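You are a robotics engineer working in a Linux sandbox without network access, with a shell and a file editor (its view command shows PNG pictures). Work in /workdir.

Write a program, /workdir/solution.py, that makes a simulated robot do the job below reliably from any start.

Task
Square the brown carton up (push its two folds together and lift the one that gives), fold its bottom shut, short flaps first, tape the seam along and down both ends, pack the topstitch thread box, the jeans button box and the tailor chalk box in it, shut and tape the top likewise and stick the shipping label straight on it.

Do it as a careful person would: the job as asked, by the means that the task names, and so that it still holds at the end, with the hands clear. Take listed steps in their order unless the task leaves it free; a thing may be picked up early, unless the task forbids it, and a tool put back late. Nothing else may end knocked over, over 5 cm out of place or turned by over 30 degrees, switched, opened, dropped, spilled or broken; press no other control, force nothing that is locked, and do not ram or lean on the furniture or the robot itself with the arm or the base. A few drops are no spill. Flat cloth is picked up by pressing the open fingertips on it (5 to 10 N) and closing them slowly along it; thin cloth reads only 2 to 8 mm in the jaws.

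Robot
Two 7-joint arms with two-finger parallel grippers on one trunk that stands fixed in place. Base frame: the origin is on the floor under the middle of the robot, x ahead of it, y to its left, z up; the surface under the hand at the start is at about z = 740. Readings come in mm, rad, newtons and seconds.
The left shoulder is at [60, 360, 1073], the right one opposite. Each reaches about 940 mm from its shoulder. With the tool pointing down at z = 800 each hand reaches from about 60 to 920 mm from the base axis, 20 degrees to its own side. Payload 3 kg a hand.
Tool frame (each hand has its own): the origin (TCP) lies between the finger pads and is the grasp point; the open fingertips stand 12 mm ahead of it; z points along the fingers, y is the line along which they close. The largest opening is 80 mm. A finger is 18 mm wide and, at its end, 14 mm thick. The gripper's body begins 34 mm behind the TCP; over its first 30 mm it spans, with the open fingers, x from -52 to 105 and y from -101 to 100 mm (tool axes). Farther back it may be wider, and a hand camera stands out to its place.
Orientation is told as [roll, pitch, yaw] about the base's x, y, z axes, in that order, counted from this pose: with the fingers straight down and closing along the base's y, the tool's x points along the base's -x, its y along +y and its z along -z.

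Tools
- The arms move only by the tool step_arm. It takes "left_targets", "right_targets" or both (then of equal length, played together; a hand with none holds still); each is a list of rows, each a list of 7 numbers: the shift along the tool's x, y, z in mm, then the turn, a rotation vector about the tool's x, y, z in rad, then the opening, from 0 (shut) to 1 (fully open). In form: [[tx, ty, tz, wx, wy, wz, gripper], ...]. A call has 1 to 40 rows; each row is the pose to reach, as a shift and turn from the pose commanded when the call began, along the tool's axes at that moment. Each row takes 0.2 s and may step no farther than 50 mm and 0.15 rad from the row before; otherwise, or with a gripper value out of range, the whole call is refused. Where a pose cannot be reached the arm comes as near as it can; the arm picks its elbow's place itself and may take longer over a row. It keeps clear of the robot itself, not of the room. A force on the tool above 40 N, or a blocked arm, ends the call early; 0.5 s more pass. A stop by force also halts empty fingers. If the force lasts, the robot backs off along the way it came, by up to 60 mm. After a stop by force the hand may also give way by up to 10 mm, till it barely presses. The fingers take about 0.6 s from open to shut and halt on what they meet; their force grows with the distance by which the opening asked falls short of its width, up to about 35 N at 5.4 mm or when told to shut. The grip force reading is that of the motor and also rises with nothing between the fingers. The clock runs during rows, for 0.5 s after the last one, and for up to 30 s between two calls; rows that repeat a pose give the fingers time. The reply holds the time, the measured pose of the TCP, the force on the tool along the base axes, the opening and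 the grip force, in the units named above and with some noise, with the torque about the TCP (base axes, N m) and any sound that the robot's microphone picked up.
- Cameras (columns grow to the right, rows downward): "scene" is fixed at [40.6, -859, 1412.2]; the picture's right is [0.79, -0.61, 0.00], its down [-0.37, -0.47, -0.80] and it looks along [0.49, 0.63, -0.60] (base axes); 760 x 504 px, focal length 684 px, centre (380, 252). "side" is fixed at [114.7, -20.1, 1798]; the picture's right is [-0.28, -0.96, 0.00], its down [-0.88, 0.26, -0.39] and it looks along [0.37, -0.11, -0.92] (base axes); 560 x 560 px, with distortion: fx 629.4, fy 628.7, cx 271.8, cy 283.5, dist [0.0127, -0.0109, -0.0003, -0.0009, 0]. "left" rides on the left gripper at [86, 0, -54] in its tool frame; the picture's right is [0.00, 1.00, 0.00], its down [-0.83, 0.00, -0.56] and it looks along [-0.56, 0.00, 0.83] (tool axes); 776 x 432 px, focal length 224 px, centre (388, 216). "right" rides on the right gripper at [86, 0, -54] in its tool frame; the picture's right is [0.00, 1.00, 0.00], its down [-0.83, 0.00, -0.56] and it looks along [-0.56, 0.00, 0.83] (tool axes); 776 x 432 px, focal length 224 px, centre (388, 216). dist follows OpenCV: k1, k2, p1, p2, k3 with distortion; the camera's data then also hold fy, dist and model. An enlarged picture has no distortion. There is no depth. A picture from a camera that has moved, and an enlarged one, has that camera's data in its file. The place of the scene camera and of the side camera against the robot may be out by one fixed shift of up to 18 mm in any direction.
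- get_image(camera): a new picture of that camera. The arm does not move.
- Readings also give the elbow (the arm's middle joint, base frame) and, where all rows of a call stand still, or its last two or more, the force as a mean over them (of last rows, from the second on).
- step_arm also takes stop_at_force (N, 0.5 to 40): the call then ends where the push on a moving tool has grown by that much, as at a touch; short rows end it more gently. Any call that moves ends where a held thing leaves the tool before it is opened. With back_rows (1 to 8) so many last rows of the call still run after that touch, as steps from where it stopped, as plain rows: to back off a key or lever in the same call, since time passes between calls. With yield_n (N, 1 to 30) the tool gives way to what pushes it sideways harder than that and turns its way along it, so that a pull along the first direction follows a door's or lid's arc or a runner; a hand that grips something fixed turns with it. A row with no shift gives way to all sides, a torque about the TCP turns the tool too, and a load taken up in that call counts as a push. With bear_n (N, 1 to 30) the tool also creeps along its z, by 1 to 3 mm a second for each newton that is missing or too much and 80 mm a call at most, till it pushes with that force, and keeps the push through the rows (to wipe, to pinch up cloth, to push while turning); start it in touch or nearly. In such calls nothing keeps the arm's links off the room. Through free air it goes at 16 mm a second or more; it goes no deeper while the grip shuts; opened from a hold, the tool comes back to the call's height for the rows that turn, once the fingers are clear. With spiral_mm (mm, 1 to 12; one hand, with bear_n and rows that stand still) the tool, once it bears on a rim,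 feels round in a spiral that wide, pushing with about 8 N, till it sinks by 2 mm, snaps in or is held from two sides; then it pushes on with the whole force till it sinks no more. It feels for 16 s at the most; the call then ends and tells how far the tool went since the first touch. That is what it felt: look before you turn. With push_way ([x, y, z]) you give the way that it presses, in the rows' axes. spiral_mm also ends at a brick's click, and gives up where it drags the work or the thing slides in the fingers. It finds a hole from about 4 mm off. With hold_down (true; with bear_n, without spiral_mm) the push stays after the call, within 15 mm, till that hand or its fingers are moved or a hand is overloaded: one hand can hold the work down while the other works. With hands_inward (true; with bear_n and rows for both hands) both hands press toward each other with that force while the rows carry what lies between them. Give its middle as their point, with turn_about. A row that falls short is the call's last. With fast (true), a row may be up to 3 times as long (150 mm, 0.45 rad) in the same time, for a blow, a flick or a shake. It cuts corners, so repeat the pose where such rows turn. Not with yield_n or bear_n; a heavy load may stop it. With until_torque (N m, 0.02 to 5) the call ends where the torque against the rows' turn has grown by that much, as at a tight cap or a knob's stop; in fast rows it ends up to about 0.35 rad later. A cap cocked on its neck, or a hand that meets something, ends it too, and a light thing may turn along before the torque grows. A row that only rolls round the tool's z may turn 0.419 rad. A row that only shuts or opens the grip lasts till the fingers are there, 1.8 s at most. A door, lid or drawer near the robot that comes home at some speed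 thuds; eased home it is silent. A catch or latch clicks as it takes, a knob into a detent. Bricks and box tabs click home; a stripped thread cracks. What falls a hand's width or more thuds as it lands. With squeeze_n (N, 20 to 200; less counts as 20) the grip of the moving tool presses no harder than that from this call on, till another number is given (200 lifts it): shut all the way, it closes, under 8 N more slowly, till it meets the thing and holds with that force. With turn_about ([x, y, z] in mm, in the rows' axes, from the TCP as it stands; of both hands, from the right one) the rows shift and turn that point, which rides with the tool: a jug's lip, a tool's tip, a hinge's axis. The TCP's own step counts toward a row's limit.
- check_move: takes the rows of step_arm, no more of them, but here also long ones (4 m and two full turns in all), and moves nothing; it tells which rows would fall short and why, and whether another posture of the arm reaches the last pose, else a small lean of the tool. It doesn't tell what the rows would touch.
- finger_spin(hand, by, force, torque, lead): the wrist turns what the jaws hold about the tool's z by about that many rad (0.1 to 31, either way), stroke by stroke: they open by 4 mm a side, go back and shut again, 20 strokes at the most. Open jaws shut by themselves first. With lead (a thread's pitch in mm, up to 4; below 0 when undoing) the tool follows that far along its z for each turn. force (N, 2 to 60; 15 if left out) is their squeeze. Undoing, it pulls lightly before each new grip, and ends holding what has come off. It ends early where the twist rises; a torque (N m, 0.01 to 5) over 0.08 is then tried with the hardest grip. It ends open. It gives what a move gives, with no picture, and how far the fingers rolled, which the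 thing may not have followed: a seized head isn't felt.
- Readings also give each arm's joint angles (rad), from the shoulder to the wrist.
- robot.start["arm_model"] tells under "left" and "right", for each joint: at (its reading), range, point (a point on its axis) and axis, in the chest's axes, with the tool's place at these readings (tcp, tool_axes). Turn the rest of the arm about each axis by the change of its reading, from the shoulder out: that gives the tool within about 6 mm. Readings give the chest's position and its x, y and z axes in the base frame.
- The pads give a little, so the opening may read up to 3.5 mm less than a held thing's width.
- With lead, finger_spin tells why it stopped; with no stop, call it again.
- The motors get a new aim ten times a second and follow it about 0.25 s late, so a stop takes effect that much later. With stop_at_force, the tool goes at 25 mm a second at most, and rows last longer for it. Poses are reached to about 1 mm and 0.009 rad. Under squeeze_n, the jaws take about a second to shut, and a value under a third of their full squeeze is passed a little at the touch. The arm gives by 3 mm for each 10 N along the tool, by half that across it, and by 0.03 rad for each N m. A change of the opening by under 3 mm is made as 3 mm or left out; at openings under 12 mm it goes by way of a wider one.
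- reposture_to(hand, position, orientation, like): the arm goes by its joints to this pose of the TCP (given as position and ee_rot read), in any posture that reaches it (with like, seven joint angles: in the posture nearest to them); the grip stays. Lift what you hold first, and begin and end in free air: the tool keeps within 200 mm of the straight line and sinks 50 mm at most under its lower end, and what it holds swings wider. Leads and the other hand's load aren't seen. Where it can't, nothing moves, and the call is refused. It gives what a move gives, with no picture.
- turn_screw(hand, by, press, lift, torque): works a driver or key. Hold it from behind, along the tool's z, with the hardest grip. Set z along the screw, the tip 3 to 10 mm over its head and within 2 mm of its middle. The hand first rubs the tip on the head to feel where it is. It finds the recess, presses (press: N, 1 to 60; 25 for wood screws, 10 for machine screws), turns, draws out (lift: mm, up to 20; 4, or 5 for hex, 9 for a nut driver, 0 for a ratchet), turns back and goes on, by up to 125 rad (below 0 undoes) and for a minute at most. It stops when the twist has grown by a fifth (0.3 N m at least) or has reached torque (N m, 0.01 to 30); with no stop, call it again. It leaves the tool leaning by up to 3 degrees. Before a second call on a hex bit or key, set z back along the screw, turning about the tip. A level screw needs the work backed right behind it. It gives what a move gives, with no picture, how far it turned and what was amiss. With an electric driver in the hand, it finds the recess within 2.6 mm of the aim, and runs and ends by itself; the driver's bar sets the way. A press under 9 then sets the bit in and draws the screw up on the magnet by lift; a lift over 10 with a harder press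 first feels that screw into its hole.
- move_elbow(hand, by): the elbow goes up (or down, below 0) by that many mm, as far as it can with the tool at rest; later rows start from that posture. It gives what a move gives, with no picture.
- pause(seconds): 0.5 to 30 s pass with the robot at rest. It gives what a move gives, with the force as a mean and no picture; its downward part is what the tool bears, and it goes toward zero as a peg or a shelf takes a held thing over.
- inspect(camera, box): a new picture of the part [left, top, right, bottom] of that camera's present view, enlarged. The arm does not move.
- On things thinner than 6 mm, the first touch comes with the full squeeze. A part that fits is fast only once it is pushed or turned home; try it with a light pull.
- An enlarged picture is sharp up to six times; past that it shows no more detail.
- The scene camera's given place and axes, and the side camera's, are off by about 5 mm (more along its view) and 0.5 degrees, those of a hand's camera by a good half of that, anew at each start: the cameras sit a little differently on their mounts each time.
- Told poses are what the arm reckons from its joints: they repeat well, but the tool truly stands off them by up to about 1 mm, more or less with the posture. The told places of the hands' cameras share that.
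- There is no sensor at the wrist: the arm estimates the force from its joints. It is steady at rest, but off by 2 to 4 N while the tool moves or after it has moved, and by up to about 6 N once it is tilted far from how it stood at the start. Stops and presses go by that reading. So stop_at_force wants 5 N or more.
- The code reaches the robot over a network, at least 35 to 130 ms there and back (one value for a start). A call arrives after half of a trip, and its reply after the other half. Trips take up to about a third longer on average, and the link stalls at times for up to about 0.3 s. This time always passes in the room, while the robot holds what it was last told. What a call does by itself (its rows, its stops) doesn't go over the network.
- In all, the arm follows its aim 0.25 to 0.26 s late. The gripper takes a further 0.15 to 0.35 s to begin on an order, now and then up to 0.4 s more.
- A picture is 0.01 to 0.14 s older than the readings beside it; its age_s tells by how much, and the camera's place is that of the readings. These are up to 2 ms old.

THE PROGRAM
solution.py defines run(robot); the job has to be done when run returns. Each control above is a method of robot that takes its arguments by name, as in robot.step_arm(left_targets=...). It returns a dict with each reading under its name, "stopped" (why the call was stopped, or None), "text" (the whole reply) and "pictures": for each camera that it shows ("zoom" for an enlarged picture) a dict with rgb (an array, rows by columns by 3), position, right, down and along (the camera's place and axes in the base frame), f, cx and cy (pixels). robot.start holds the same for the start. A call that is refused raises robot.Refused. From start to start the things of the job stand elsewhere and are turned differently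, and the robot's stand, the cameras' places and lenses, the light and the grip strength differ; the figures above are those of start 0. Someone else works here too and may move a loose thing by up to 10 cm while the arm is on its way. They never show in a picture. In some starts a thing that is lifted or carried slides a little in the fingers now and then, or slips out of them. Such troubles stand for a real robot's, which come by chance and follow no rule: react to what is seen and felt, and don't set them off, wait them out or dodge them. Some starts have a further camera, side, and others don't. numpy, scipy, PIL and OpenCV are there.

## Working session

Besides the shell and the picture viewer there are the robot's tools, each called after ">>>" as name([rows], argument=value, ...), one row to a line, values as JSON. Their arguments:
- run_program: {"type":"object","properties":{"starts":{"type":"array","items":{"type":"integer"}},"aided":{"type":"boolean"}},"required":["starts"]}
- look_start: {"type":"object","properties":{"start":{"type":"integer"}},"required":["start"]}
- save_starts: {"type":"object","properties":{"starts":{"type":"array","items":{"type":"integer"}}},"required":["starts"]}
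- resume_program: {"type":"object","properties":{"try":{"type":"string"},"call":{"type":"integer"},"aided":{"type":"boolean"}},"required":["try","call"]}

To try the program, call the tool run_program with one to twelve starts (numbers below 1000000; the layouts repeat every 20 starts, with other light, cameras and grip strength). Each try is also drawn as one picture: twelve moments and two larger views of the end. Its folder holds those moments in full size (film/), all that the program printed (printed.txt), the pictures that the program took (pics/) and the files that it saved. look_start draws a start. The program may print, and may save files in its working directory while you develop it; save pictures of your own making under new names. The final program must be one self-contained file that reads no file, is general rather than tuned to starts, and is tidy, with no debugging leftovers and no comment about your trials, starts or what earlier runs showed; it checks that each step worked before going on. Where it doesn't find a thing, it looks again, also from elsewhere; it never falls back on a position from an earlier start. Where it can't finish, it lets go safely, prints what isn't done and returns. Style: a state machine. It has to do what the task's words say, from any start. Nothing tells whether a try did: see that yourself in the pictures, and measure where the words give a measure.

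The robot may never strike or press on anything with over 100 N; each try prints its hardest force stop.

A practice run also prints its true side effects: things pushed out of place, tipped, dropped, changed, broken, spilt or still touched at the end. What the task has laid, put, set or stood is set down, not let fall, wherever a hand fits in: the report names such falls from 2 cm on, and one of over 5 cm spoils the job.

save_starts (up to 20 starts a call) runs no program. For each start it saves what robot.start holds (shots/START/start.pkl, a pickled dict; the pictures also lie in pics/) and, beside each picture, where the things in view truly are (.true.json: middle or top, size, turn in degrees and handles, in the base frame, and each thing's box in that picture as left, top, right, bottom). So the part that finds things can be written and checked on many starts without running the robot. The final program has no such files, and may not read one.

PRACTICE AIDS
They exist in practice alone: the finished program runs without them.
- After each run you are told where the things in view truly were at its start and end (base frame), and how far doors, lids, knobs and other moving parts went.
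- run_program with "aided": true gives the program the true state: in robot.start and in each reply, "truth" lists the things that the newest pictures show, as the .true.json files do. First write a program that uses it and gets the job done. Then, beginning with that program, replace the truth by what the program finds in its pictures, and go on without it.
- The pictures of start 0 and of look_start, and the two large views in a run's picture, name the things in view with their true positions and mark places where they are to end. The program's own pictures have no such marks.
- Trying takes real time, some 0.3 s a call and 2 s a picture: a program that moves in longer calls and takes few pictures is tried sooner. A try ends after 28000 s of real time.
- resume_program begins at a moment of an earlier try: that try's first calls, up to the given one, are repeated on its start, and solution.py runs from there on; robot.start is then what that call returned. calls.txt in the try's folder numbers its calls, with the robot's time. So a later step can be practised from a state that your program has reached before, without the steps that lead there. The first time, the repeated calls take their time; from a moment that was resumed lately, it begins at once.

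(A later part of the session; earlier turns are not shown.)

```bash
cd /workdir; cat src/c_arms.py; cat src/z_dev.py; cat dev/x23.py; cat dev/build
```

```text
# ---------------------------------------------------------------- arms and cameras

Pose = namedtuple("Pose", "p R opening", defaults=(None, None, None))   # what is None stays as it is
HIGH = TABLE_Z + 340                                                    # a tool up here passes over everything
TWIST = 145                                                             # how far a wrist is turned to either side


def at(place, pose):
    """A pose, taken from the frame of a place into the base frame."""
    p, R, opening = pose
    return Pose(None if p is None else place.world(p), None if R is None else place.axes @ R, opening)


def placed(ways, place):
    """Waypoints, each {hand: pose}, taken from the frame of a place into the base frame."""
    return [{hand: at(place, pose) for hand, pose in way.items()} for way in ways]


def only(hand, *poses):
    return [{hand: pose} for pose in poses]


def shifted(pose, shift):
    return pose._replace(p=pose.p + shift)


def heading(hand, p):
    """The direction from a hand's shoulder to a point."""
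    return np.degrees(np.arctan2(p[1] - 360 * SIDE[hand], p[0] - 60))


def unwound(hand, place):
    """The place, told with the yaw at which a hand over it is least twisted; and that twist."""
    untwisted = heading(hand, place) - 43 * SIDE[hand]
    place = place.facing(untwisted, 360)
    return place, place.yaw - untwisted


def reach_left(hand, pose):
    """By how much an arm could stretch farther than it does at this pose."""
    way = (pose.p - 210 * pose.R[:, 2] - (60, 360 * SIDE[hand], 1073)) @ pose.R
    return 719 - np.hypot(norm(way[:2]) - 88, way[2])


def within_reach(hand, pose):
    """The pose, drawn as far toward the shoulder as the arm needs."""
    nearer = (shifted(pose, -distance * (rot(Z, heading(hand, pose.p)) @ X)) for distance in range(0, 200, 10))
    return next((each for each in nearer if reach_left(hand, each) > 12), pose)


def upright_posture(hand, pose):
    """Joint angles, in rad, with the elbow up and the wrist unwound, for a tool that points about down."""
    way = heading(hand, pose.p)
    roll = wrap(np.degrees(np.arctan2(-pose.R[0, 1], pose.R[1, 1])) - way, 360, -43 * SIDE[hand])
    return [np.radians(-SIDE[hand] * way), 0.1, 0, 2.1, 0, 1.0, np.radians(SIDE[hand] * roll)]


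def look_pose(target, azimuth, elevation, distance):
    """The tool's pose from which its camera has the target in the middle of the part that the fingers leave free."""
    R = rot(Z, azimuth) @ rot(Y, elevation - 70) @ down(0)
    way = rot(Z, azimuth) @ vec(cos(elevation), 0, -sin(elevation))
    return Pose(target - distance * way - R @ vec(86, 0, -54), R, 80)


class Arms:
    """Moves the tools through waypoints in the base frame and keeps track of the commanded poses."""

    def __init__(self, robot):
        self.robot, self.reply, self.heard, self.moves = robot, robot.start, "", 0
        self.aim = {hand: Pose(*self.pose(hand)[:2], self.width(hand)) for hand in HANDS}

    def call(self, control, **arguments):
        try:
            reply = getattr(self.robot, control)(**arguments)
        except self.robot.Refused as refusal:
            raise Refusal(f"{control} was refused: {refusal}") from None
        if "left_position" in reply:
            self.reply = reply
        self.moves += control in ("step_arm", "reposture_to")
        self.heard += " ".join(line for line in reply["text"].splitlines() if "heard" in line)
        return reply

    def pose(self, hand):
        R = Rotation.from_euler("xyz", self.reply[hand + "_ee_rot"]).as_matrix() @ down(0)
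        return Pose(np.array(self.reply[hand + "_position"]), R)

    def width(self, hand):
        return self.reply[hand + "_grip_width"]

    def force(self, hand):
        return np.array(self.reply[hand + "_ft_force"])

    def sync(self, *hands):
        for hand in hands:
            self.aim[hand] = Pose(*self.pose(hand)[:2], self.aim[hand].opening)

    def pause(self, seconds=0.6):
        self.call("pause", seconds=seconds)

    def steps(self, ways, speed, spin):
        """The waypoints, split into steps of one row each."""
        now = {hand: self.aim[hand] for hand in HANDS if any(hand in way for way in ways)}
        for way in ways:
            goal = {hand: Pose(*(old if new is None else new for old, new in zip(now[hand], way.get(hand, Pose()))))
                    for hand in now}
            shifts = {hand: goal[hand].p - now[hand].p for hand in now}
            turns = {hand: rotvec(now[hand].R.T @ goal[hand].R) for hand in now}
            seconds = max(max(norm(shifts[hand]) / speed, np.degrees(norm(turns[hand])) / spin) for hand in now)
            count = max(1, int(np.ceil(seconds / 0.2 - 1e-6)))
            for part in np.arange(1, count + 1) / count:
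                yield {hand: Pose(now[hand].p + part * shifts[hand],
                                  now[hand].R @ Rotation.from_rotvec(part * turns[hand]).as_matrix(),
                                  goal[hand].opening) for hand in now}
            now = goal

    def row(self, hand, pose):
        p, R, _ = self.aim[hand]
        return [float(v) for v in (*(R.T @ (pose.p - p)), *rotvec(R.T @ pose.R), np.clip(pose.opening / 80, 0, 1))]

    def move(self, ways, speed=200, spin=35, **options):
        """Runs through the waypoints at mm and degrees a second. Tells whether a touch that was asked for ended it."""
        steps = list(self.steps(ways, speed, spin))
        while steps:
            rows = {hand: [self.row(hand, step[hand]) for step in steps[:40]] for hand in steps[0]}
            wide = [i for each in rows.values() for i, row in enumerate(each) if norm(row[3:6]) > 2.6]
            count = min(wide + [len(steps), 40])
            reply = self.call("step_arm", **{hand + "_targets": rows[hand][:count] for hand in rows}, **options)
            self.aim.update(steps[count - 1])
            steps = steps[count:]
            if reply["stopped"] and "as much as was asked" in reply["text"]:
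                self.sync(*rows)
                return True
            if reply["stopped"] or "out of reach" in reply["text"]:
                self.sync(*HANDS)
                if "left the tool" in reply["text"]:
                    raise Setback("what the hand held slipped out")
                raise Setback("the arm was stopped") if reply["stopped"] else OutOfReach("a pose was out of reach")
            if "bear_n" in options:
                self.sync(*rows)
        return False

    def go(self, hand, *poses, **options):
        return self.move(only(hand, *poses), **options)

    def by(self, hand, shift, **options):
        return self.go(hand, shifted(self.aim[hand], shift), **options)

    def grip(self, hand, opening, **options):
        """Sets the fingers and gives the width at which they end."""
        self.go(hand, Pose(opening=opening), Pose(), **options)
        self.pause()
        return self.width(hand)

    def rise(self, *hands):
        low = {hand: self.aim[hand] for hand in hands if self.aim[hand].p[2] < HIGH - 10}
        if low:
            self.move([{hand: within_reach(hand, pose._replace(p=vec(*pose.p[:2], h))) for hand, pose in low.items()}
                       for h in (max(HIGH - 100, *(pose.p[2] for pose in low.values())), HIGH)])

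    def travel(self, hand, pose, posture=None):
        """Goes up, and then by the joints to a pose in free air, with the arm in a known posture."""
        (p, R, opening), pose = self.aim[hand], within_reach(hand, pose)
        if norm(p - pose.p) < 3 and norm(rotvec(R.T @ pose.R)) < 0.02 and pose.opening == opening and not posture:
            return
        self.rise(hand)
        if pose.opening is not None and pose.opening != self.aim[hand].opening:
            self.go(hand, Pose(opening=pose.opening))
        try:
            self.reposture(hand, pose, posture)
        except Refusal:
            self.reposture(hand, Pose(vec(480, 300 * SIDE[hand] - 100, HIGH + 40), down(0)))
            self.reposture(hand, pose, posture)

    def reposture(self, hand, pose, posture=None):
        reply = self.call("reposture_to", hand=hand, position=pose.p.tolist(),
                          orientation=Rotation.from_matrix(pose.R @ down(0)).as_euler("xyz").tolist(),
                          like=[float(q) for q in posture or upright_posture(hand, pose)])
        self.sync(hand)
        if reply["stopped"] or norm(self.aim[hand].p - pose.p) > 15:
            self.sync(*HANDS)
            raise Setback("the arm did not get there")


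class Cameras:
    """The two hand cameras."""

    def __init__(self, arms):
        self.arms = arms
        self.mounts = {hand: np.zeros(6) for hand in HANDS}
        self.first = {hand: (arms.robot.start["pictures"][hand], arms.pose(hand)) for hand in HANDS}

    def view(self, hand, points=None):
        """A new picture; enlarged, if points are given, to the part that holds them."""
        if points is None:
            picture = self.arms.call("get_image", camera=hand)["pictures"][hand]
        else:
            picture = self.arms.call("inspect", camera=hand, box=self.box(hand, points))["pictures"]["zoom"]
        return View(picture, self.mounts[hand], self.arms.width(hand))

    def box(self, hand, points):
        (picture, then), now = self.first[hand], self.arms.pose(hand)
        pixels = View(picture, self.mounts[hand]).project((points - now.p) @ now.R @ then.R.T + then.p)
        size = np.array(picture["rgb"].shape[1::-1])
        low = np.clip(pixels.min(0), 0, size - 60)
        return [int(v) for v in (*low, *np.clip(pixels.max(0), low + 60, size))]


# ================================================================ dev wrapper
import pickle, time, traceback, re
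LAST = {}; INHAND = {}; REPL = []
np.set_printoptions(precision=1, suppress=True, linewidth=170)
class TRD(dict):
    def __missing__(self, k):
        if self: raise KeyError(k)
        return {"now": None}
TR = TRD(); LOG = []; NCALL = [0]
def r1(v): return np.round(np.array(v, float), 1).tolist()
_call = Arms.call
def call(self, control, **a):
    NCALL[0] += 1
    r = _call(self, control, **a)
    REPL.append(dict(n=NCALL[0], control=control, state=JOB and JOB[0].state, **{k: v for k, v in r.items() if k not in ("pictures", "truth")}))
    if "truth" in r:
        self.truth = {t["name"].replace("brown carton ", ""): t for t in r["truth"]}
        for n, t in self.truth.items():
            if "centre" not in t: continue
            mine = JOB and (any(l.name.split()[-1] in n for l in JOB[0].held.values()) or n == "brown carton" or "inside" in n or any(g in n for g in JOB[0].packed))
            if "moves" not in t and not mine and not (n == "red tape gun" and "gun" in JOB[0].astray) and not (n == "shipping label" and JOB[0].state == "label") and n in LAST and norm(np.subtract(t["centre"], LAST[n])) > 6: print("   [%d] MOVED" % NCALL[0], n, LAST[n], t["centre"], t.get("yaw"), t.get("tilt"))
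            LAST[n] = t["centre"]
        for l in (JOB[0].held.values() if JOB else ()):
            for n in list(LAST):
                if l.name.split()[-1] in n and (l.name not in GOODS or l.name == n): del LAST[n]
        TR.update(self.truth)
        for h in HANDS:
            l = JOB and JOB[0].held.get(h); n = l and {"gun": "red tape gun", "carton": "brown carton"}.get(l.name, l.name)
            if not l: INHAND.pop(h, None)
            elif n in self.truth and h + "_position" in r and n != "brown carton" and h + "_position" in r:
                p, R, _ = self.pose(h); t = self.truth[n]; q = (np.array([t["centre"]] + t.get("handles", [])[:1]) - p) @ R
                first, last = INHAND.setdefault(h, [q, q])
                if q.shape == first.shape and norm(q - last).max() > 5: INHAND[h][1] = q; l.name not in JOB[0].astray and self.width(h) > 5 and print("   [%d] SLID" % NCALL[0], l.name, np.rint(q - first).astype(int).tolist(), "w", r1(self.width(h)))
    ex = [l[:110].replace("; the commanded pose is now the measured one", "") for l in r["text"].split("\n") if l and not l.startswith(("left_", "right_", "chest", "clock", "stops so", "hardest press", "left joints", "right joints")) and "as much as was asked" not in l]
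    if ex and control in ("step_arm", "reposture_to", "pause"):
        if all(re.fullmatch(r"heard: (rip|snap|, )*", l) for l in ex): print(" <%s>" % "".join(w[0] for w in re.findall("rip|snap", ex[0])), end="")
        else: print("   [%d]" % NCALL[0], ex)
    if control == "step_arm" and ex and ("reach" in r["text"] or r["stopped"]) and "as much" not in r["text"]:
        print("      ", *[np.rint([*r[h + "_position"], *r[h + "_ft_force"]]).astype(int).tolist() for h in HANDS])
    return r
Arms.call = call
_view = Cameras.view
def view(self, hand, points=None):
    v = _view(self, hand, points)
    LOG.append(dict(n=NCALL[0], hand=hand, state=JOB[0].state, cam={k: x for k, x in v.picture.items() if k != "rgb"}, png=cv2.imencode(".png", v.picture["rgb"])[1],
                    opening=self.arms.width(hand), mount=self.mounts[hand], truth=dict(TR), seen=list(getattr(self.arms, "truth", {})), stance=tuple(JOB[0].stance),
                    guess=JOB[0].carton_place and tuple(JOB[0].carton_place), things={k: tuple(p) for k, p in JOB[0].things.items()}, table=JOB[0].table and tuple(JOB[0].table)))
    return v
Cameras.view = view
JOB = []
class Stop(Exception): pass
def true_things(T):
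    P = lambda n, dy=0: Place(*T[n]["centre"][:2], T[n]["yaw"] + dy) if n in T else None
    return dict(gun=P("red tape gun"), label=P("shipping label", 90), flat=P("brown carton"), **{n: P(n) for n in GOODS})
def true_carton(T, stance, guess):
    e = "bottom" if stance[0] > 100 else "top"
    F = {n: T[f"{n} {e} flap"] for n in ("front", "back", "left", "right")}; P = {n: np.array(f["pivot"], float) for n, f in F.items()}
    c = (P["front"] + P["back"]) / 2; d = P["right"] - P["left"]; place = Place(c[0], c[1], np.degrees(np.arctan2(d[1], d[0]))).facing(-36)
    L = {n: place.local(p) for n, p in P.items()}
    s = sorted(("left", "right"), key=lambda n: L[n][0]); l = sorted(("front", "back"), key=lambda n: L[n][1])
    return Carton(place, (L[l[1]][0] - L[l[0]][0]) / 154, [F[n]["now"] for n in s], [F[n]["now"] for n in l], 1), L[l[0]][2]
def diff(a, b, per=360): return r1([a.x - b.x, a.y - b.y, wrap(a.yaw - b.yaw, per)]) if a and b else None
class Dev(Job):
    state = ""
    def note(self, *w):
        t = " ".join(str(np.rint(x).astype(int).tolist()).replace(" ", "") if isinstance(x, (np.ndarray, float)) else str(x) for x in w)
        NOTES.append("[%d] %s" % (NCALL[0], t))
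        if VERBOSE or w[0] in SHOW and (w[0] != "gun" or "gun" in self.astray): print("  ", t)
    def roller(self, place):
        p, R, _ = self.arms.pose("right")
        return place.local(p + R @ GUN_GRIP.R.T @ (ROLLER - GUN_GRIP.p))
    def flaps(self):
        e = "bottom" if self.stance[0] > 100 else "top"
        return [TR.get(f"{n} {e} flap", {}).get("now") for n in ("left", "right", "front", "back")], TR.get("right wall", {}).get("now")
    def see_lying(self):
        f = Job.see_lying(self); t = true_things(TR)["flat"] if TR else None
        e = diff(f.place, t) + [r1(f.angle - TR.get("right wall", {"now": 2})["now"])] if t else [0]
        print(" lying", np.rint([*f.place, f.angle]).astype(int).tolist(), *(["s%.2f" % f.score, "err", e] if max(map(abs, e)) > 2.5 or f.score < 0.62 else []), end=" "); return f
    def see_carton(self):
        f = Job.see_carton(self)
        try: t, h = true_carton(TR, self.stance, self.carton_place); e = diff(f.place, t.place, 180) + [float(max(abs(np.r_[f.short, f.long] - np.r_[t.short, t.long])[2 * (min(t.long) > 35):]))]
        except KeyError: e = [0]
        if VERBOSE or max(map(abs, e[:3])) > 2.5 or e[-1] > 6 or f.score < 0.58: print("   carton", r1(f.place), np.rint([f.skew, *f.short, *f.long]).astype(int).tolist(), "s%.2f" % f.score, "err", r1(e))
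        return f
    def close_look(self, name, *a):
        p = Job.close_look(self, name, *a); e = diff(p.place, true_things(TR)[name], 180 if name in GOODS else 360) or [0]
        if VERBOSE or max(map(abs, e)) > 3: print("   close", name, r1(p.place), p.extras, "err", e)
        return p
    def take(self, hand, name, *a, **k):
        Job.take(self, hand, name, *a, **k)
        if name == "gun" and not self.gun_home: print(" grip", r1(self.arms.reply["right_gripper_force"]), end=" ")
    def choose_work_place(self):
        Job.choose_work_place(self); print("   work place", r1(self.work_place))
    def drag_flat(self, a, b):
        print("   drag to", r1(b)); Job.drag_flat(self, a, b)
def wrap_state(name):
    def f(self):
        print("[%d]%s" % (NCALL[0], "" if name == self.state else " " + name), end=""); self.state = name
        SNAP[NCALL[0]] = (name, {k: v for k, v in self.__dict__.items() if k not in ("arms", "cameras", "last_look", "survey", "views")}, self.cameras.mounts, dict(self.arms.aim))
        SNAP[NCALL[0]] = plain(SNAP[NCALL[0]])
        if name in STOP: raise Stop()
        try: nxt = getattr(Job, name)(self)
        except Setback:
            FAILS.append(name)
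            Image.fromarray(self.arms.call("get_image", camera="scene")["pictures"]["scene"]["rgb"]).save("fail%d.png" % len(FAILS))
            if len(FAILS) > MAXFAIL: traceback.print_exc(limit=-3); raise Stop()
            raise
        if name == "survey":
            print("   table", r1(self.table), "leaflet", self.things.get("leaflet") and r1(self.things["leaflet"]), )
            print("   err", np.abs([diff(self.things[n], p, 180 if n in GOODS else 360) or [0] * 3 for n, p in true_things(TR).items()]).max(0))
        return nxt
    setattr(Dev, name, f)
def plain(x):
    if isinstance(x, Place): return "Place(%r,%r,%r)" % tuple(map(float, x))
    if isinstance(x, Stance): return "Stance(%r,%r)" % tuple(x)
    if isinstance(x, Load): return "Load(%s,%s,%s)" % tuple(map(plain, x))
    if isinstance(x, Pose): return "Pose(%s,%s,%s)" % tuple(map(plain, x))
    if isinstance(x, np.ndarray): return "np.array(%r)" % x.tolist()
    if isinstance(x, set): return "set(%r)" % list(x)
    if isinstance(x, dict): return "{%s}" % ",".join("%r:%s" % (k, plain(v)) for k, v in x.items())
    if isinstance(x, (list, tuple)): return ("[%s]" if isinstance(x, list) else "(%s,)") % ",".join(map(plain, x))
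    return repr(x.item() if isinstance(x, np.generic) else x)
from PIL import Image
SNAP = {}; FAILS = []; NOTES = []; SHOW = ("tape", "label", "gun", "slide")
for _n in STATES: wrap_state(_n)
def run(robot):
    if RESUME or "left" not in robot.start["pictures"]: robot.start["pictures"] = {h: robot.get_image(camera=h)["pictures"][h] for h in HANDS}
    job = Dev(robot); JOB.append(job)
    if RESUME:
        _, NCALL[0], (name, d, job.cameras.mounts, aim), ASTRAY = min(RESUME, key=lambda r: abs(r[0] - robot.start["clock"]))
        job.__dict__.update(d); job.strips = d.get("strips", int(d.get("tape_laid", 0))); job.survey = lambda: name; NCALL[0] += 2; job.astray |= set(ASTRAY)
        for h in HANDS: job.arms.aim[h] = job.arms.aim[h]._replace(opening=aim[h].opening)
    try: experiment(job) if 'experiment' in globals() else job.run()
    except Stop: print("stopped")
    except Exception: traceback.print_exc(limit=-4, file=__import__("sys").stdout)
    print("END t=%.0f calls=%d fails=%s" % (job.arms.reply["clock"], NCALL[0], FAILS))
    open("notes.txt", "w").write("\n".join(NOTES) + "\n"); pickle.dump(LOG, open("views.pkl", "wb")); pickle.dump(SNAP, open("snap.pkl", "wb")); pickle.dump(REPL, open("replies.pkl", "wb"))

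def experiment(job):
    a=job.arms; R=label_hold(42)
    under = Pose(vec(12 - LABEL_SIZE[0] / 2, 0, FEEDER_HEIGHT) - 12 * R[:, 2], R, 26)
    p,Rn,_=a.pose("left"); yaw=np.degrees(rotvec(Rn@R.T)[2]); o=p-rot(Z,yaw)@(under.p+vec(-50,0,120)); place=Place(o[0],o[1],yaw)
    a.aim["left"]=a.aim["left"]._replace(opening=26)
    def lab():
        a.call("get_image",camera="left"); t=a.truth.get("shipping label"); return t and r1(place.local(t["centre"]))
    print("label rel",lab())
    V={"old":[(0,8,26),(2,11,14),(5,16,0)],"new":[(0,8,26),(4,14,14),(6,19,0)]}
    for name,dx,dz in (("new",0,0),("old",0,0),("new",-3,0),("new",3,0),("new",0,-2),("new",-3,2),("old",-3,0),("old",3,0)):
        u=shifted(under,vec(dx,0,dz))
        a.move(placed(only("left",shifted(u,-40*X)),place),speed=100); a.move(placed(only("left",u),place),speed=40); f0=a.force("left"); s=""
        try:
            a.move(placed(only("left",*[shifted(u,vec(x,0,z))._replace(opening=w) for x,z,w in V[name]]),place),speed=15,squeeze_n=200,stop_at_force=30) and print("TOUCH")
            f1=a.force("left"); a.grip("left",0)
        except Setback as e: s=str(e); f1=a.force("left")
        print(name,dx,dz,s,np.rint(f1-f0),np.rint(a.force("left")-f0),"w",a.width("left"),lab())
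        a.grip("left",26); a.move(placed(only("left",u,shifted(u,-40*X)),place),speed=25)
#!/usr/bin/env python3
# build [final] [stop=a,b] [truth=1] [maxfail=n] [resume=runs/xxx:call]
import sys,re,pickle,py_compile
o=dict(a.split('=') if '=' in a else (a,1) for a in sys.argv[1:])
s=''.join(open(f'/workdir/src/{f}.py').read() for f in ('a_geom','b_vision','c_arms','d_paths','e_job'))
if 'final' in o:
    s=re.sub(r'\n +self\.note\(.*','',s).replace('''
    def note(self, *words):
        pass
''','')
else:
    states=sorted(set(re.findall(r'return "(\w+)"',s)+re.findall(r'else "(\w+)"\n',s)+['survey'])-{'done'})
    res='None'
    if 'resume' in o:
        res=''
        for item in o['resume'].split(','):
            d,n,*ast=item.split(':'); S=pickle.load(open(f'/workdir/runs/{d}/snap.pkl','rb'))
            clock=float([l for l in open(f'/workdir/runs/{d}/calls.txt') if l.split()[0]==n][0].split()[1])
            res+='(%r,%s,%s,%r),'%(clock,n,re.sub(r",'(?:survey|run_tape)':<function.*?0x\w+>",'',S[max(k for k in S if k<=int(n))]),[m for m in ('gun','topstitch thread box','tailor chalk box','jeans button box') if m[:3] in ast])
        res='[%s]'%res
    s+='\nSTATES=%r; STOP=%r; VERBOSE=%s; MAXFAIL=%s; RESUME=%s\n'%(states,o.get('stop','').split(','),o.get('v',0),o.get('maxfail',2),res)+open('/workdir/src/z_dev.py').read()
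if 'exp' in o: s+=open('/workdir/dev/%s.py'%o['exp']).read()
open('/workdir/solution.py','w').write(s); 
try: compile(s,'solution.py','exec')
except SyntaxError as e: print('SYNTAX',e.lineno,e.msg,(e.text or '')[:150])
```

```bash
cd /workdir; sed -n 470,640p src/e_job.py; dev/build maxfail=10; ls -la solution.py
```

```text
                return placed([{hand: shifted(pose, up * Z) for hand, pose in press.items()}], place.moved(-75))

            self.arms.move(both(places[0], 150) + both(places[0], 9))
            self.arms.move(both(places[0], 9) * 9, bear_n=8)
            depth = np.mean([self.arms.aim[hand].p[2] for hand in HANDS]) - TABLE_Z - 24
            self.note("pressed", depth, self.arms.force("left"), self.arms.force("right"))
            ways = [way for a, b in zip(places, places[1:]) for part in (0.25, 0.5, 0.75, 1)
                    for way in both(a.toward(b, part), depth)]
            self.arms.move(ways, speed=50, spin=14, bear_n=8)
            self.arms.move(both(places[-1], 150))
            self.things["flat"] = places[-1].moved(-75)

    def square_up(self):
        place, angle, _ = self.remembered(self.see_lying)
        self.done["square the carton up"] = angle > 85
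        if angle > 85:
            return "stand_up"
        if angle < 10 and not place.near(self.squaring_place, 8, 3):
            return "place_flat"
        stop, pusher, out = fold_stop(angle), fold_pusher(angle), vec(cos(angle), 0, sin(angle))
        ways = [{"left": shifted(stop, vec(-5 - back * (9 + angle), 0, up)),
                 "right": shifted(pusher, 11 * out + up * Z)}
                for back, up in ((1, 150), (0.3, 25), (0, 0))]
        self.arms.move(placed(ways[:2], place))
        self.arms.sync(*HANDS)
        if self.arms.move(placed(ways[2:], place), stop_at_force=10):
            raise Setback("the fingers came down on something")
        self.arms.move(placed(only("left", stop), place), speed=25)
        if angle > 10:
            self.arms.move(placed(only("right", pusher), place), speed=15)
        elif not self.arms.move(placed(only("right", shifted(pusher, -16 * X)), place), speed=10, stop_at_force=6):
            raise Setback("the folds were not felt")
        touch = place.local(self.arms.aim["right"].p)
        rising = [a for a in (2.8, 5.5, 7, 12, 18, 25, 35) if a > angle]
        self.arms.move(placed(lift_fold(touch, angle, rising), place), speed=18)
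        self.note("35", self.arms.force("left"), self.arms.force("right"))
        if self.arms.force("right") @ place.axes[:, 0] > 24:
            self.arms.move(placed(lift_fold(touch, angle, rising[::-1] + [angle]), place), speed=25)
            raise Setback("the fold did not give")
        rising = [a for a in span(42, 84, 7) if a > angle] or [84]
        self.arms.move(placed(lift_fold(touch, angle, rising), place), speed=22, spin=14)
        self.note("84", self.arms.force("left"), self.arms.force("right"))
        self.arms.by("left", place.axes @ vec(-25, 0, 30), speed=25)
        self.arms.by("left", place.axes @ vec(-130, 0, 230))
        # The creases spring back by half, so the walls are pressed as far past square as they will go.
        corner = place.local(self.arms.aim["right"].p)
        self.arms.move(placed(bend_over(corner, 87, span(90, 125, 5)), place), speed=28)
        self.arms.move(placed(bend_over(corner, 87, span(130, 148, 6)), place), speed=18, stop_at_force=22)
        self.arms.pause(CREASE_TIME)
        self.note("bent", self.arms.force("right"), self.flaps())
        self.arms.move(placed(bend_over(place.local(self.arms.aim["right"].p), 135, span(130, 95, 7)), place), speed=35)
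        self.arms.by("right", 30 * Z, speed=30)
        return "square_up"

    def choose_work_place(self):
        """Where the standing carton has room for being turned, taped and, bottom up, turned over."""
        places = map(Place._make, grid(span(400, 610, 10), span(-340, -180, 10), span(ALONG, 45, 4.5)))
        places = [place for place in places if place.x > self.table.x + 95 and suits_arms(place, self.stance)]
        if self.stance == UPRIGHT:
            gun_and_hand = self.gun_home.world(GUN_ROOM)
            places = [place for place in places
                      if clearance(gun_and_hand, [Block(place, LENGTH + 5, WIDTH + 5, UPRIGHT.top)]) > 20] or places

        def cost(place):
            return 0.08 * place.distance(Place(500, -275, 0)) + 0.3 * (place.yaw - ALONG)

        self.work_place, _ = roomiest(places, taping_room(self.stance), self.blocks("carton", "flat"), cost)

    def stand_up(self):
        """Takes the open carton by a bottom flap and stands it on its top flaps."""
        self.choose_work_place()
        place, angle, _ = self.remembered(self.see_lying)
        if angle <= 85:
            return "square_up"
        pinches = [at(place, tube_pinch(angle, slant)) for slant in (15, 25, 35)]
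        pinch = next((pose for pose in pinches if wrist_room(pose) > 240), pinches[-1])
        self.stand_aside("right")
        self.arms.go("left", shifted(pinch, 140 * Z - 50 * pinch.R[:, 2]), shifted(pinch, -45 * pinch.R[:, 2]))
        self.arms.go("left", pinch, speed=50)
        self.take("left", "carton", place, 1, 10)
        goal = self.work_place._replace(yaw=ACROSS)
        middle = vec(WIDTH / 2 * cos(angle), 0, 1 + WIDTH / 2 * sin(angle))
        arm, R = place.local(pinch.p) - middle, place.axes.T @ pinch.R
        poses = []
        for part, pitch, h in ((0, 0, 103), (0.1, 15, 135), (0.3, 30, 165), (0.6, 60, 178), (0.8, 90, 170),
                               (1, 90, 170), (1, 90, 136)):
            there = place.moved(middle[0]).toward(goal, part)
            poses.append(Pose(there.world(h * Z + rot(X, -pitch) @ arm), there.axes @ rot(X, -pitch) @ R))
        self.arms.go("left", *poses, speed=80, spin=23)
        self.arms.by("left", -22 * Z, speed=25, stop_at_force=6)
        self.release("left", 40)
        self.carton_place = goal
        del self.things["flat"]
        return "short_flaps"

    # ------------------------------------------------------------ moving the standing carton

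    def bring(self, carton, goal):
        (self.bring_by_corners if min(carton.long) > 35 else self.bring_by_flap)(carton, goal)
        self.carton_place, self.cramped = goal, False

    def bring_by_corners(self, carton, goal):
        """Slides the carton, caged between the open fingers of both hands."""
        start = carton.place.facing(goal.yaw)
        for hand, pose in placed([corner_way(self.stance, 130, 15)], start)[0].items():
            self.arms.travel(hand, pose)
        self.arms.move(placed([corner_way(self.stance, 65, 15)], start), speed=100)
        if self.arms.move(placed([corner_way(self.stance, 0, 15)], start), stop_at_force=8):
            raise Setback("the fingers came down on the carton")
        self.arms.move(placed([corner_way(self.stance)], start), speed=20)
        route = [start.toward(goal, part) for part in np.linspace(0, 1, 7)[1:]]
        self.arms.move([placed([corner_way(self.stance)], place)[0] for place in route], speed=45, spin=14)
        self.arms.move(placed([corner_way(self.stance, 0, 15), corner_way(self.stance, 110, 25)], goal), speed=75)

    def bring_by_flap(self, carton, goal):
        start, end = carton.place, goal.facing(carton.place.yaw)
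        halfway = start.toward(end, 0.5)
        if max(carton.short) < 25:
            way, distance, hinge, angles, yaw = X, LENGTH / 2, SHORT_HINGE, carton.short, 90
        else:
            way, distance, hinge, angles, yaw = Y, WIDTH / 2, LONG_HINGE, carton.long, 0
        far = int(halfway.axes @ way @ (X - 0.3 * Y) > 0)
        out, angle = way * (2 * far - 1), angles[far]
        pinch = Pose(out * distance + Z * (self.stance.middle + hinge + 61), down(wrap(yaw, 180, 55 - halfway.yaw)), 0)
        wide = Pose(pinch.p + 14 * min(0, sin(angle)) * Z - 36 * sin(angle) * out, pinch.R, min(80, 40 + abs(angle)))
        self.stand_aside("left")
        self.arms.travel("right", at(start, shifted(wide, 110 * Z)))
        self.arms.move(placed(only("right", wide), start), speed=80)
        self.arms.move(placed(only("right", Pose((wide.p + 2 * pinch.p) / 3, None, 24), pinch), start), speed=25)
        self.take("right", "carton", start, 1, 10)
        lift = 14 * Z * (self.stance == BOTTOM_UP)
        self.arms.by("right", lift, speed=40)
        route = [start.toward(end, part) for part in np.linspace(0, 1, 7)[1:]]
        self.arms.go("right", *(at(place, shifted(pinch, lift)) for place in route), speed=75, spin=18)
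        if lift.any():
            self.arms.by("right", -lift - 2 * Z, speed=25, stop_at_force=6)
        self.release("right", 44)

    def seen_at(self, goal, distance, angle):
        """The carton if it stands near enough to the goal; otherwise it is brought there."""
        carton = self.remembered(self.see_carton)
        if carton.place.near(goal, *((5, 1.5) if self.cramped else (distance, angle))):
            return carton
        self.bring(carton, goal)
        return None

    def make_room(self, points):
        """Moves the standing carton if it is in the way of these points, and tells whether it was."""
        def gap(place):
            return clearance(points, [carton_block(place, self.flap_angles, self.stance)])

        def merit(goal):
            route = np.vstack([carton.place.toward(goal, part).world(CARTON_FOOTPRINT) for part in (0.4, 0.7, 1)])
            hands = placed([corner_way(self.stance, 130)], goal.facing(ALONG))[0]
            reach = min(reach_left(hand, pose) for hand, pose in hands.items())
            room = min(gap(goal), clearance(route, self.blocks("carton")) + 15, reach + 15, 30)
            return room - 0.03 * goal.distance(carton.place)

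        if not self.carton_place or gap(self.carton_place) > 8:
            return False
        carton = self.see_carton()
        yaw = wrap(carton.place.yaw, 180, ALONG) if min(carton.long) > 35 else carton.place.yaw
        carton = carton._replace(place=carton.place.facing(yaw))
        goals = [Place(x, y, yaw) for x, y in grid(span(max(420, self.table.x + 95), 600, 15), span(-400, -80, 15))]
        self.bring(carton, max(goals, key=merit))
        for hand in HANDS:
            self.stand_aside(hand)
        return True

    # ------------------------------------------------------------ states: shutting and taping an end

-rw-r--r-- 1 agent agent 122981 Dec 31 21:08 solution.py
```

View /workdir/runs/097_start116/film.png

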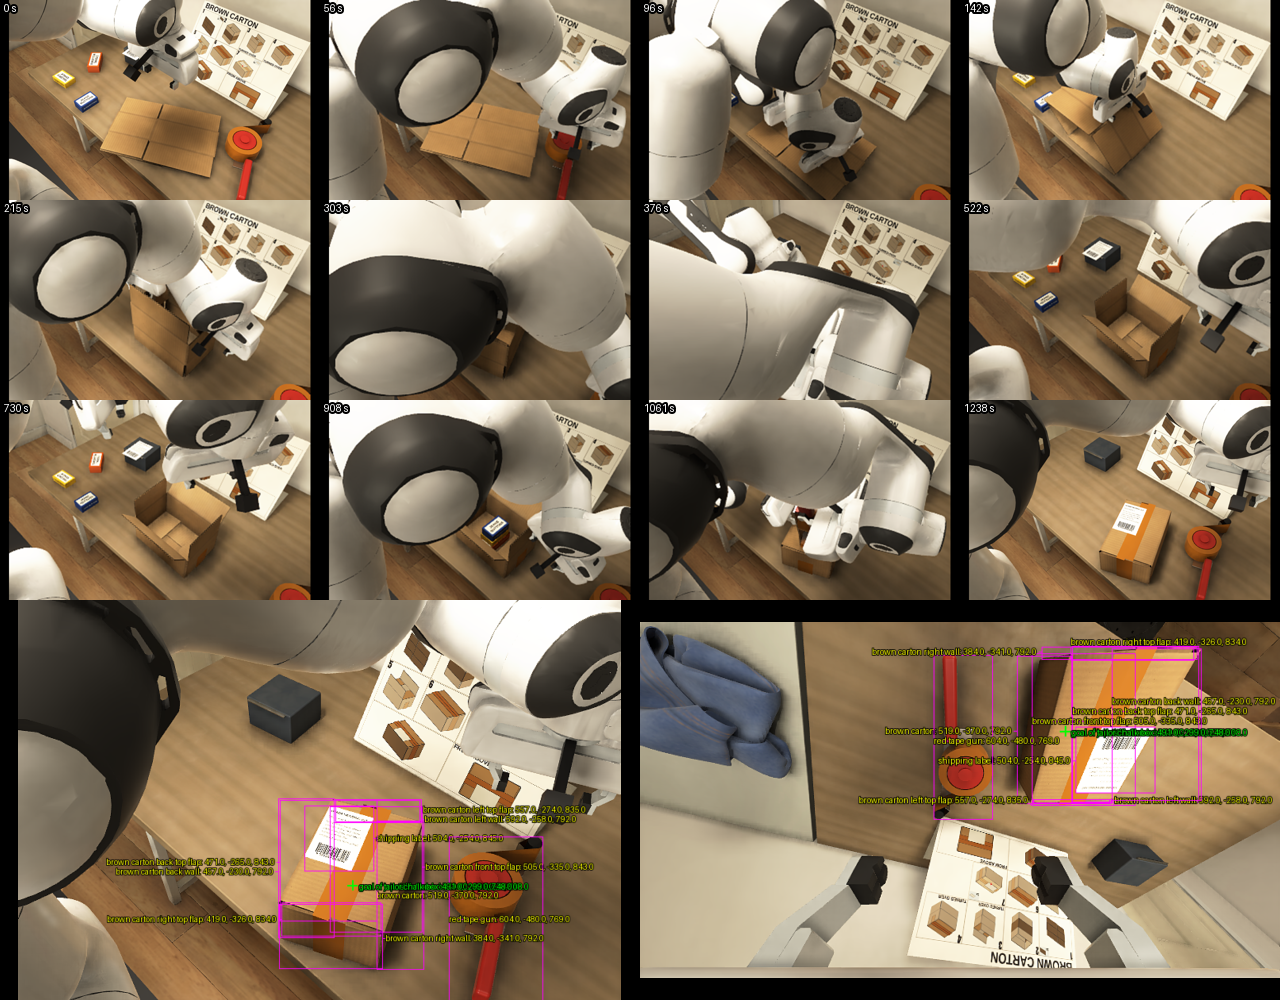

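>>> run_program(starts=[116,119,120], aided=true)

```text
start 116: the program ran to its end; ended at 961 s after 438 calls; force stops 0; side effects: none; picture: runs/098_start116/film.png
truly, at the start (base frame, mm): brown carton middle [471.0, -160.0, 742.0], turned -63.0 degrees; topstitch thread box middle [575.0, 241.0, 757.0], turned 43.0 degrees; brown carton inside top [431.0, -181.0, 818.0], turned -63.0 degrees; jeans button box middle [406.0, 77.0, 755.0], turned -1.0 degrees; tailor chalk box middle [422.0, 252.0, 752.0], turned 95.0 degrees; shipping label middle [711.0, 111.0, 815.0], turned -84.0 degrees; brown carton back bottom flap middle [459.0, -334.0, 751.0], turned to 0.0 degrees (shut 90.0, open 0.0); brown carton back wall middle [538.0, -294.0, 751.0], turned to 178.0 degrees (shut 90.0, open 0.0); label feeder middle [736.0, 114.0, 777.0], turned -84.0 degrees; brown carton front bottom flap middle [391.0, -200.0, 742.0], turned to 0.0 degrees (shut 90.0, open 0.0); brown carton left bottom flap middle [379.0, -167.0, 748.0], turned to 0.0 degrees (shut 90.0, open 0.0); brown carton left wall middle [455.0, -129.0, 748.0], turned to 2.0 degrees (shut 90.0, open 0.0); brown carton back top flap middle [617.0, -254.0, 751.0], turned to 0.0 degrees (shut 90.0, open 0.0); brown carton front top flap middle [550.0, -120.0, 742.0], turned to 0.0 degrees (shut 90.0, open 0.0); brown carton left top flap middle [531.0, -91.0, 748.0], turned to 0.0 degrees (shut 90.0, open 0.0); red tape gun middle [603.0, -482.0, 769.0], turned 21.0 degrees
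truly, at the end (base frame, mm): brown carton middle [508.0, -359.0, 792.0], turned -158.0 degrees; topstitch thread box middle [479.0, -296.0, 760.0], turned -69.0 degrees; brown carton inside top [479.0, -287.0, 748.0], turned -158.0 degrees; jeans button box middle [483.0, -309.0, 816.0], turned -69.0 degrees; tailor chalk box middle [483.0, -311.0, 789.0], turned -69.0 degrees; shipping label middle [497.0, -239.0, 845.0], turned -68.0 degrees; brown carton front top flap middle [494.0, -323.0, 843.0], turned to 90.4 degrees (shut 90.0, open 0.0); red tape gun middle [602.0, -481.0, 769.0], turned 21.0 degrees; brown carton left top flap middle [546.0, -263.0, 836.0], turned to 94.2 degrees (shut 90.0, open 0.0); brown carton right top flap middle [407.0, -314.0, 835.0], turned to 96.8 degrees (shut 90.0, open 0.0); brown carton back top flap middle [459.0, -254.0, 843.0], turned to 90.5 degrees (shut 90.0, open 0.0); brown carton right wall middle [372.0, -330.0, 792.0], turned to 87.5 degrees (shut 90.0, open 0.0); brown carton left wall middle [580.0, -247.0, 792.0], turned to 87.5 degrees (shut 90.0, open 0.0); brown carton front bottom flap middle [494.0, -323.0, 742.0], turned to 90.0 degrees (shut 90.0, open 0.0); brown carton left bottom flap middle [545.0, -263.0, 747.0], turned to 91.5 degrees (shut 90.0, open 0.0); brown carton back wall middle [445.0, -218.0, 792.0], turned to 92.5 degrees (shut 90.0, open 0.0)
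truly, parts that move: brown carton back bottom flap turns from 90 (shut) to 0 (open) degrees: 0 at the start, -2.1 to 90.5 on the way, 90 at the end; brown carton back wall turns from 90 (shut) to 0 (open) degrees: 178 at the start, 45 to 178 on the way, 92.5 at the end; brown carton front bottom flap turns from 90 (shut) to 0 (open) degrees: 0 at the start, 0 to 90.5 on the way, 90 at the end; brown carton left bottom flap turns from 90 (shut) to 0 (open) degrees: 0 at the start, 0 to 162.2 on the way, 91.5 at the end; brown carton left wall turns from 90 (shut) to 0 (open) degrees: 2 at the start, 2 to 135 on the way, 87.5 at the end; brown carton back top flap turns from 90 (shut) to 0 (open) degrees: 0 at the start, -75.2 to 90.5 on the way, 90.5 at the end; brown carton front top flap turns from 90 (shut) to 0 (open) degrees: 0 at the start, -72.7 to 90.4 on the way, 90.4 at the end; brown carton left top flap turns from 90 (shut) to 0 (open) degrees: 0 at the start, 0 to 160.7 on the way, 94.2 at the end
[0] survey   table [333.0, -784.0, 0.0] leaflet [793.0, -242.0, 0.0]
   err [1.2 2.4 0.4]
[16] park_gun grip 42.8 [29] place_flat lying [470, -162, -63, 2]    drag to [490.0, -190.0, -90.0]
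[38] lying [493, -190, -88, 2] [46] square_up[59] lying [493, -193, -88, 90] [67] stand_up   work place [500.0, -280.0, 18.0]
[76] short_flaps[86][92] long_flaps[104][114][120] tape <r> <rr> <r> <rrrrrrr> <r> <r> <rr> <s>[157]   tape 100 [100,100]
[169] turn_over   work place [500.0, -280.0, 18.0]
[184] flare[195][201] pack[212][234][255][276][276] short_flaps[285][291] long_flaps[302][312][318] tape <r> <rr> <r> <rrrrrr> <r> <r> <rsr> <s>[355]   tape 100 [100,100]
[368] label   label None
[393]   label (array([36., 39.,  0.]), np.float64(0.4), 1.0)
[399] press_label   label (array([37., 39.,  0.]), np.float64(0.6), 1.0)
[416] return_gun[430]The job is done.
END t=961 calls=438 fails=[]

start 119: the program ran to its end; ended at 1024 s after 473 calls; force stops 0; side effects: none; picture: runs/098_start119/film.png
truly, at the start (base frame, mm): brown carton middle [434.0, -261.0, 742.0], turned -71.0 degrees; topstitch thread box middle [506.0, 96.0, 757.0], turned 133.0 degrees; brown carton inside top [392.0, -276.0, 818.0], turned -71.0 degrees; jeans button box middle [509.0, -17.0, 755.0], turned 13.0 degrees; tailor chalk box middle [380.0, 49.0, 752.0], turned 167.0 degrees; shipping label middle [620.0, 108.0, 815.0], turned -94.0 degrees; label feeder middle [646.0, 107.0, 777.0], turned -94.0 degrees; brown carton back top flap middle [567.0, -373.0, 751.0], turned to 0.0 degrees (shut 90.0, open 0.0); brown carton back wall middle [484.0, -403.0, 751.0], turned to 178.0 degrees (shut 90.0, open 0.0); brown carton front top flap middle [518.0, -232.0, 742.0], turned to 0.0 degrees (shut 90.0, open 0.0); carton leaflet middle [813.0, -199.0, 873.0], turned -79.0 degrees; brown carton left top flap middle [502.0, -200.0, 748.0], turned to 0.0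 degrees (shut 90.0, open 0.0); brown carton back bottom flap middle [400.0, -432.0, 751.0], turned to 0.0 degrees (shut 90.0, open 0.0); brown carton left wall middle [422.0, -228.0, 748.0], turned to 2.0 degrees (shut 90.0, open 0.0); brown carton front bottom flap middle [350.0, -291.0, 742.0], turned to 0.0 degrees (shut 90.0, open 0.0); brown carton left bottom flap middle [342.0, -257.0, 748.0], turned to 0.0 degrees (shut 90.0, open 0.0)
truly, at the end (base frame, mm): brown carton middle [509.0, -361.0, 792.0], turned -161.0 degrees; topstitch thread box middle [481.0, -287.0, 760.0], turned -70.0 degrees; brown carton inside top [484.0, -289.0, 748.0], turned -161.0 degrees; jeans button box middle [483.0, -287.0, 816.0], turned -71.0 degrees; tailor chalk box middle [483.0, -287.0, 789.0], turned 109.0 degrees; shipping label middle [506.0, -241.0, 845.0], turned -69.0 degrees; red tape gun middle [544.0, -647.0, 769.0], turned 26.0 degrees; brown carton front top flap middle [496.0, -325.0, 843.0], turned to 90.4 degrees (shut 90.0, open 0.0); brown carton right top flap middle [411.0, -313.0, 835.0], turned to 96.8 degrees (shut 90.0, open 0.0)
truly, parts that move: brown carton back top flap turns from 90 (shut) to 0 (open) degrees: 0 at the start, -75 to 90.5 on the way, 90.5 at the end; brown carton back wall turns from 90 (shut) to 0 (open) degrees: 178 at the start, 45 to 178 on the way, 92.3 at the end; brown carton front top flap turns from 90 (shut) to 0 (open) degrees: 0 at the start, -73.9 to 90.5 on the way, 90.4 at the end; brown carton left top flap turns from 90 (shut) to 0 (open) degrees: 0 at the start, 0 to 161.6 on the way, 94.8 at the end; brown carton back bottom flap turns from 90 (shut) to 0 (open) degrees: 0 at the start, -2.1 to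 90.5 on the way, 90 at the end; brown carton left wall turns from 90 (shut) to 0 (open) degrees: 2 at the start, 2 to 135 on the way, 87.7 at the end; brown carton front bottom flap turns from 90 (shut) to 0 (open) degrees: 0 at the start, 0 to 90.5 on the way, 90 at the end; brown carton left bottom flap turns from 90 (shut) to 0 (open) degrees: 0 at the start, 0 to 161.4 on the way, 91.2 at the end
[0] survey   table [297.0, -880.0, 0.0] leaflet [721.0, -218.0, 10.0]
   err [1.6 1.4 0.4]
[16] park_gun grip 29.2 [29] place_flat lying [434, -262, -71, 2]    drag to [420.0, -280.0, -90.0]
[38] lying [423, -282, -86, 2]    drag to [420.0, -280.0, -90.0]
[50] lying [420, -281, -89, 2] [58] square_up[71] lying [422, -283, -89, 90] [79] stand_up   work place [500.0, -280.0, 18.0]
[88] short_flaps[98][104] long_flaps[116][126][132] tape <r> <rr> <r> <rrrrrr> <r> <r> <r> <s>[171]   tape 100 [100,100]
[183] turn_over   work place [500.0, -280.0, 18.0]
[198] flare[209][215] pack[226]   slide topstitch thread box [506,95,133] [486,115,133] 16 [0,0,46]
   [239] MOVED topstitch thread box [506.0, 96.0, 757.0] [495.0, 151.0, 757.0] 132.0 0
   [241] MOVED topstitch thread box [495.0, 150.0, 757.0] [476.0, 169.0, 757.0] 132.0 0
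[242][267][288][309][309] short_flaps[318][324] long_flaps[335][345]   carton [501.4, -282.1, 19.0] [-2, 96, 113, 51, 50] s0.58 err [0.4, 0.4, 0.5, 1.6]
[351] tape <r> <rr> <r> <rrrrrrr> <r> <r> <rsr> <s>[390]   carton [502.7, -282.8, 19.0] [-1, 90, 90, 90, 90] s0.56 err [0.7, 0.2, 0.5, 0.5]
   tape 100 [100,100]
[403] label   carton [502.7, -282.5, 19.1] [-1, 90, 90, 90, 90] s0.55 err [0.7, 0.5, 0.6, 0.5]
   label None
[428]   carton [480.9, -289.6, 20.1] [-1, 90, 90, 90, 90] s0.57 err [-0.1, -0.1, 0.8, 0.5]
   label (array([39., 38.,  0.]), np.float64(0.3), 0.99)
[434] press_label   carton [479.9, -290.0, 20.2] [0, 90, 90, 90, 90] s0.55 err [-1.1, -0.5, 0.9, 0.5]
   label (array([40., 38.,  0.]), np.float64(0.2), 0.99)
[451] return_gun[465]The job is done.
END t=1024 calls=473 fails=[]

start 120: the program ran to its end; ended at 966 s after 455 calls; force stops 0; side effects: none; picture: runs/098_start120/film.png
truly, at the start (base frame, mm): brown carton middle [402.0, -168.0, 742.0], turned -87.0 degrees; topstitch thread box middle [355.0, 170.0, 757.0], turned 100.0 degrees; brown carton inside top [358.0, -170.0, 818.0], turned -87.0 degrees; jeans button box middle [499.0, 115.0, 755.0], turned -80.0 degrees; tailor chalk box middle [446.0, 3.0, 752.0], turned 171.0 degrees; shipping label middle [582.0, -14.0, 815.0], turned -92.0 degrees; brown carton back top flap middle [498.0, -313.0, 751.0], turned to 0.0 degrees (shut 90.0, open 0.0); brown carton back wall middle [409.0, -317.0, 751.0], turned to 178.0 degrees (shut 90.0, open 0.0); label feeder middle [608.0, -15.0, 777.0], turned -92.0 degrees; brown carton right top flap middle [496.0, -348.0, 744.0], turned to -0.0 degrees (shut 90.0, open 0.0); brown carton right wall middle [411.0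, -353.0, 744.0], turned to 2.0 degrees (shut 90.0, open 0.0); brown carton front top flap middle [491.0, -163.0, 742.0], turned to 0.0 degrees (shut 90.0, open 0.0); brown carton left top flap middle [485.0, -128.0, 748.0], turned to 0.0 degrees (shut 90.0, open 0.0); brown carton back bottom flap middle [321.0, -322.0, 751.0], turned to 0.0 degrees (shut 90.0, open 0.0); brown carton left wall middle [401.0, -133.0, 748.0], turned to 2.0 degrees (shut 90.0, open 0.0); brown carton right bottom flap middle [326.0, -357.0, 744.0], turned to -0.0 degrees (shut 90.0, open 0.0)
truly, at the end (base frame, mm): brown carton middle [513.0, -352.0, 792.0], turned -158.0 degrees; topstitch thread box middle [481.0, -284.0, 761.0], turned -68.0 degrees; jeans button box middle [481.0, -287.0, 816.0], turned 112.0 degrees; tailor chalk box middle [483.0, -287.0, 789.0], turned 112.0 degrees; shipping label middle [506.0, -232.0, 845.0], turned -67.0 degrees; red tape gun middle [522.0, -564.0, 769.0], turned 0.0 degrees; brown carton front top flap middle [499.0, -316.0, 843.0], turned to 90.4 degrees (shut 90.0, open 0.0); brown carton right top flap middle [413.0, -308.0, 834.0], turned to 97.7 degrees (shut 90.0, open 0.0); brown carton right wall middle [379.0, -323.0, 792.0], turned to 87.9 degrees (shut 90.0, open 0.0); brown carton back top flap middle [465.0, -247.0, 843.0], turned to 90.5 degrees (shut 90.0, open 0.0); brown carton left top flap middle [551.0, -255.0, 836.0], turned to 95.3 degrees (shut 90.0, open 0.0); brown carton front bottom flap middle [499.0, -316.0, 742.0], turned to 90.0 degrees (shut 90.0, open 0.0); brown carton left wall middle [586.0, -239.0, 792.0], turned to 87.9 degrees (shut 90.0, open 0.0)
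truly, parts that move: brown carton back top flap turns from 90 (shut) to 0 (open) degrees: 0 at the start, -73.5 to 90.6 on the way, 90.5 at the end; brown carton back wall turns from 90 (shut) to 0 (open) degrees: 178 at the start, 45 to 178 on the way, 92.1 at the end; brown carton right top flap turns from 90 (shut) to 0 (open) degrees: -0 at the start, -0.1 to 166.1 on the way, 97.7 at the end; brown carton right wall turns from 90 (shut) to 0 (open) degrees: 2 at the start, 2 to 135 on the way, 87.9 at the end; brown carton front top flap turns from 90 (shut) to 0 (open) degrees: 0 at the start, -73 to 90.5 on the way, 90.4 at the end; brown carton left top flap turns from 90 (shut) to 0 (open) degrees: 0 at the start, 0 to 162.8 on the way, 95.3 at the end; brown carton back bottom flap turns from 90 (shut) to 0 (open) degrees: 0 at the start, -2.1 to 90.5 on the way, 90 at the end; brown carton left wall turns from 90 (shut) to 0 (open) degrees: 2 at the start, 2 to 135 on the way, 87.9 at the end
[0] survey   table [288.0, -883.0, 0.0] leaflet [760.0, -377.0, 2.0]
   err [1.4 3.4 0.3]
[16] park_gun grip 38.0 [29] place_flat lying [403, -168, -87, 2]    drag to [420.0, -300.0, -95.0]
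[38] lying [415, -287, -95, 2]    drag to [420.0, -300.0, -95.0]
[50] lying [422, -299, -95, 2] [58] square_up[71] lying [422, -303, -96, 90] [79] stand_up   work place [480.0, -290.0, 18.0]
[88] short_flaps[98][104] long_flaps[116][126][132] tape <r> <rr> <r> <rrrrrrr> <r> <r> <rr> <s>[173]   tape 100 [100,100]
[185] turn_over   work place [500.0, -280.0, 18.0]
[200] flare[211][217] pack[228][250][271][292][292] short_flaps[301][307] long_flaps[317][327][333] tape <r> <rr> <r> <rrrrrrr> <r> <r> <rsr> <s>[372]   tape 100 [100,100]
[385] label   label None
[410]   label (array([40., 38.,  0.]), np.float64(0.9), 0.99)
[416] press_label   label (array([41., 39.,  0.]), np.float64(0.8), 0.99)
[433] return_gun[447]The job is done.
END t=966 calls=455 fails=[]
```

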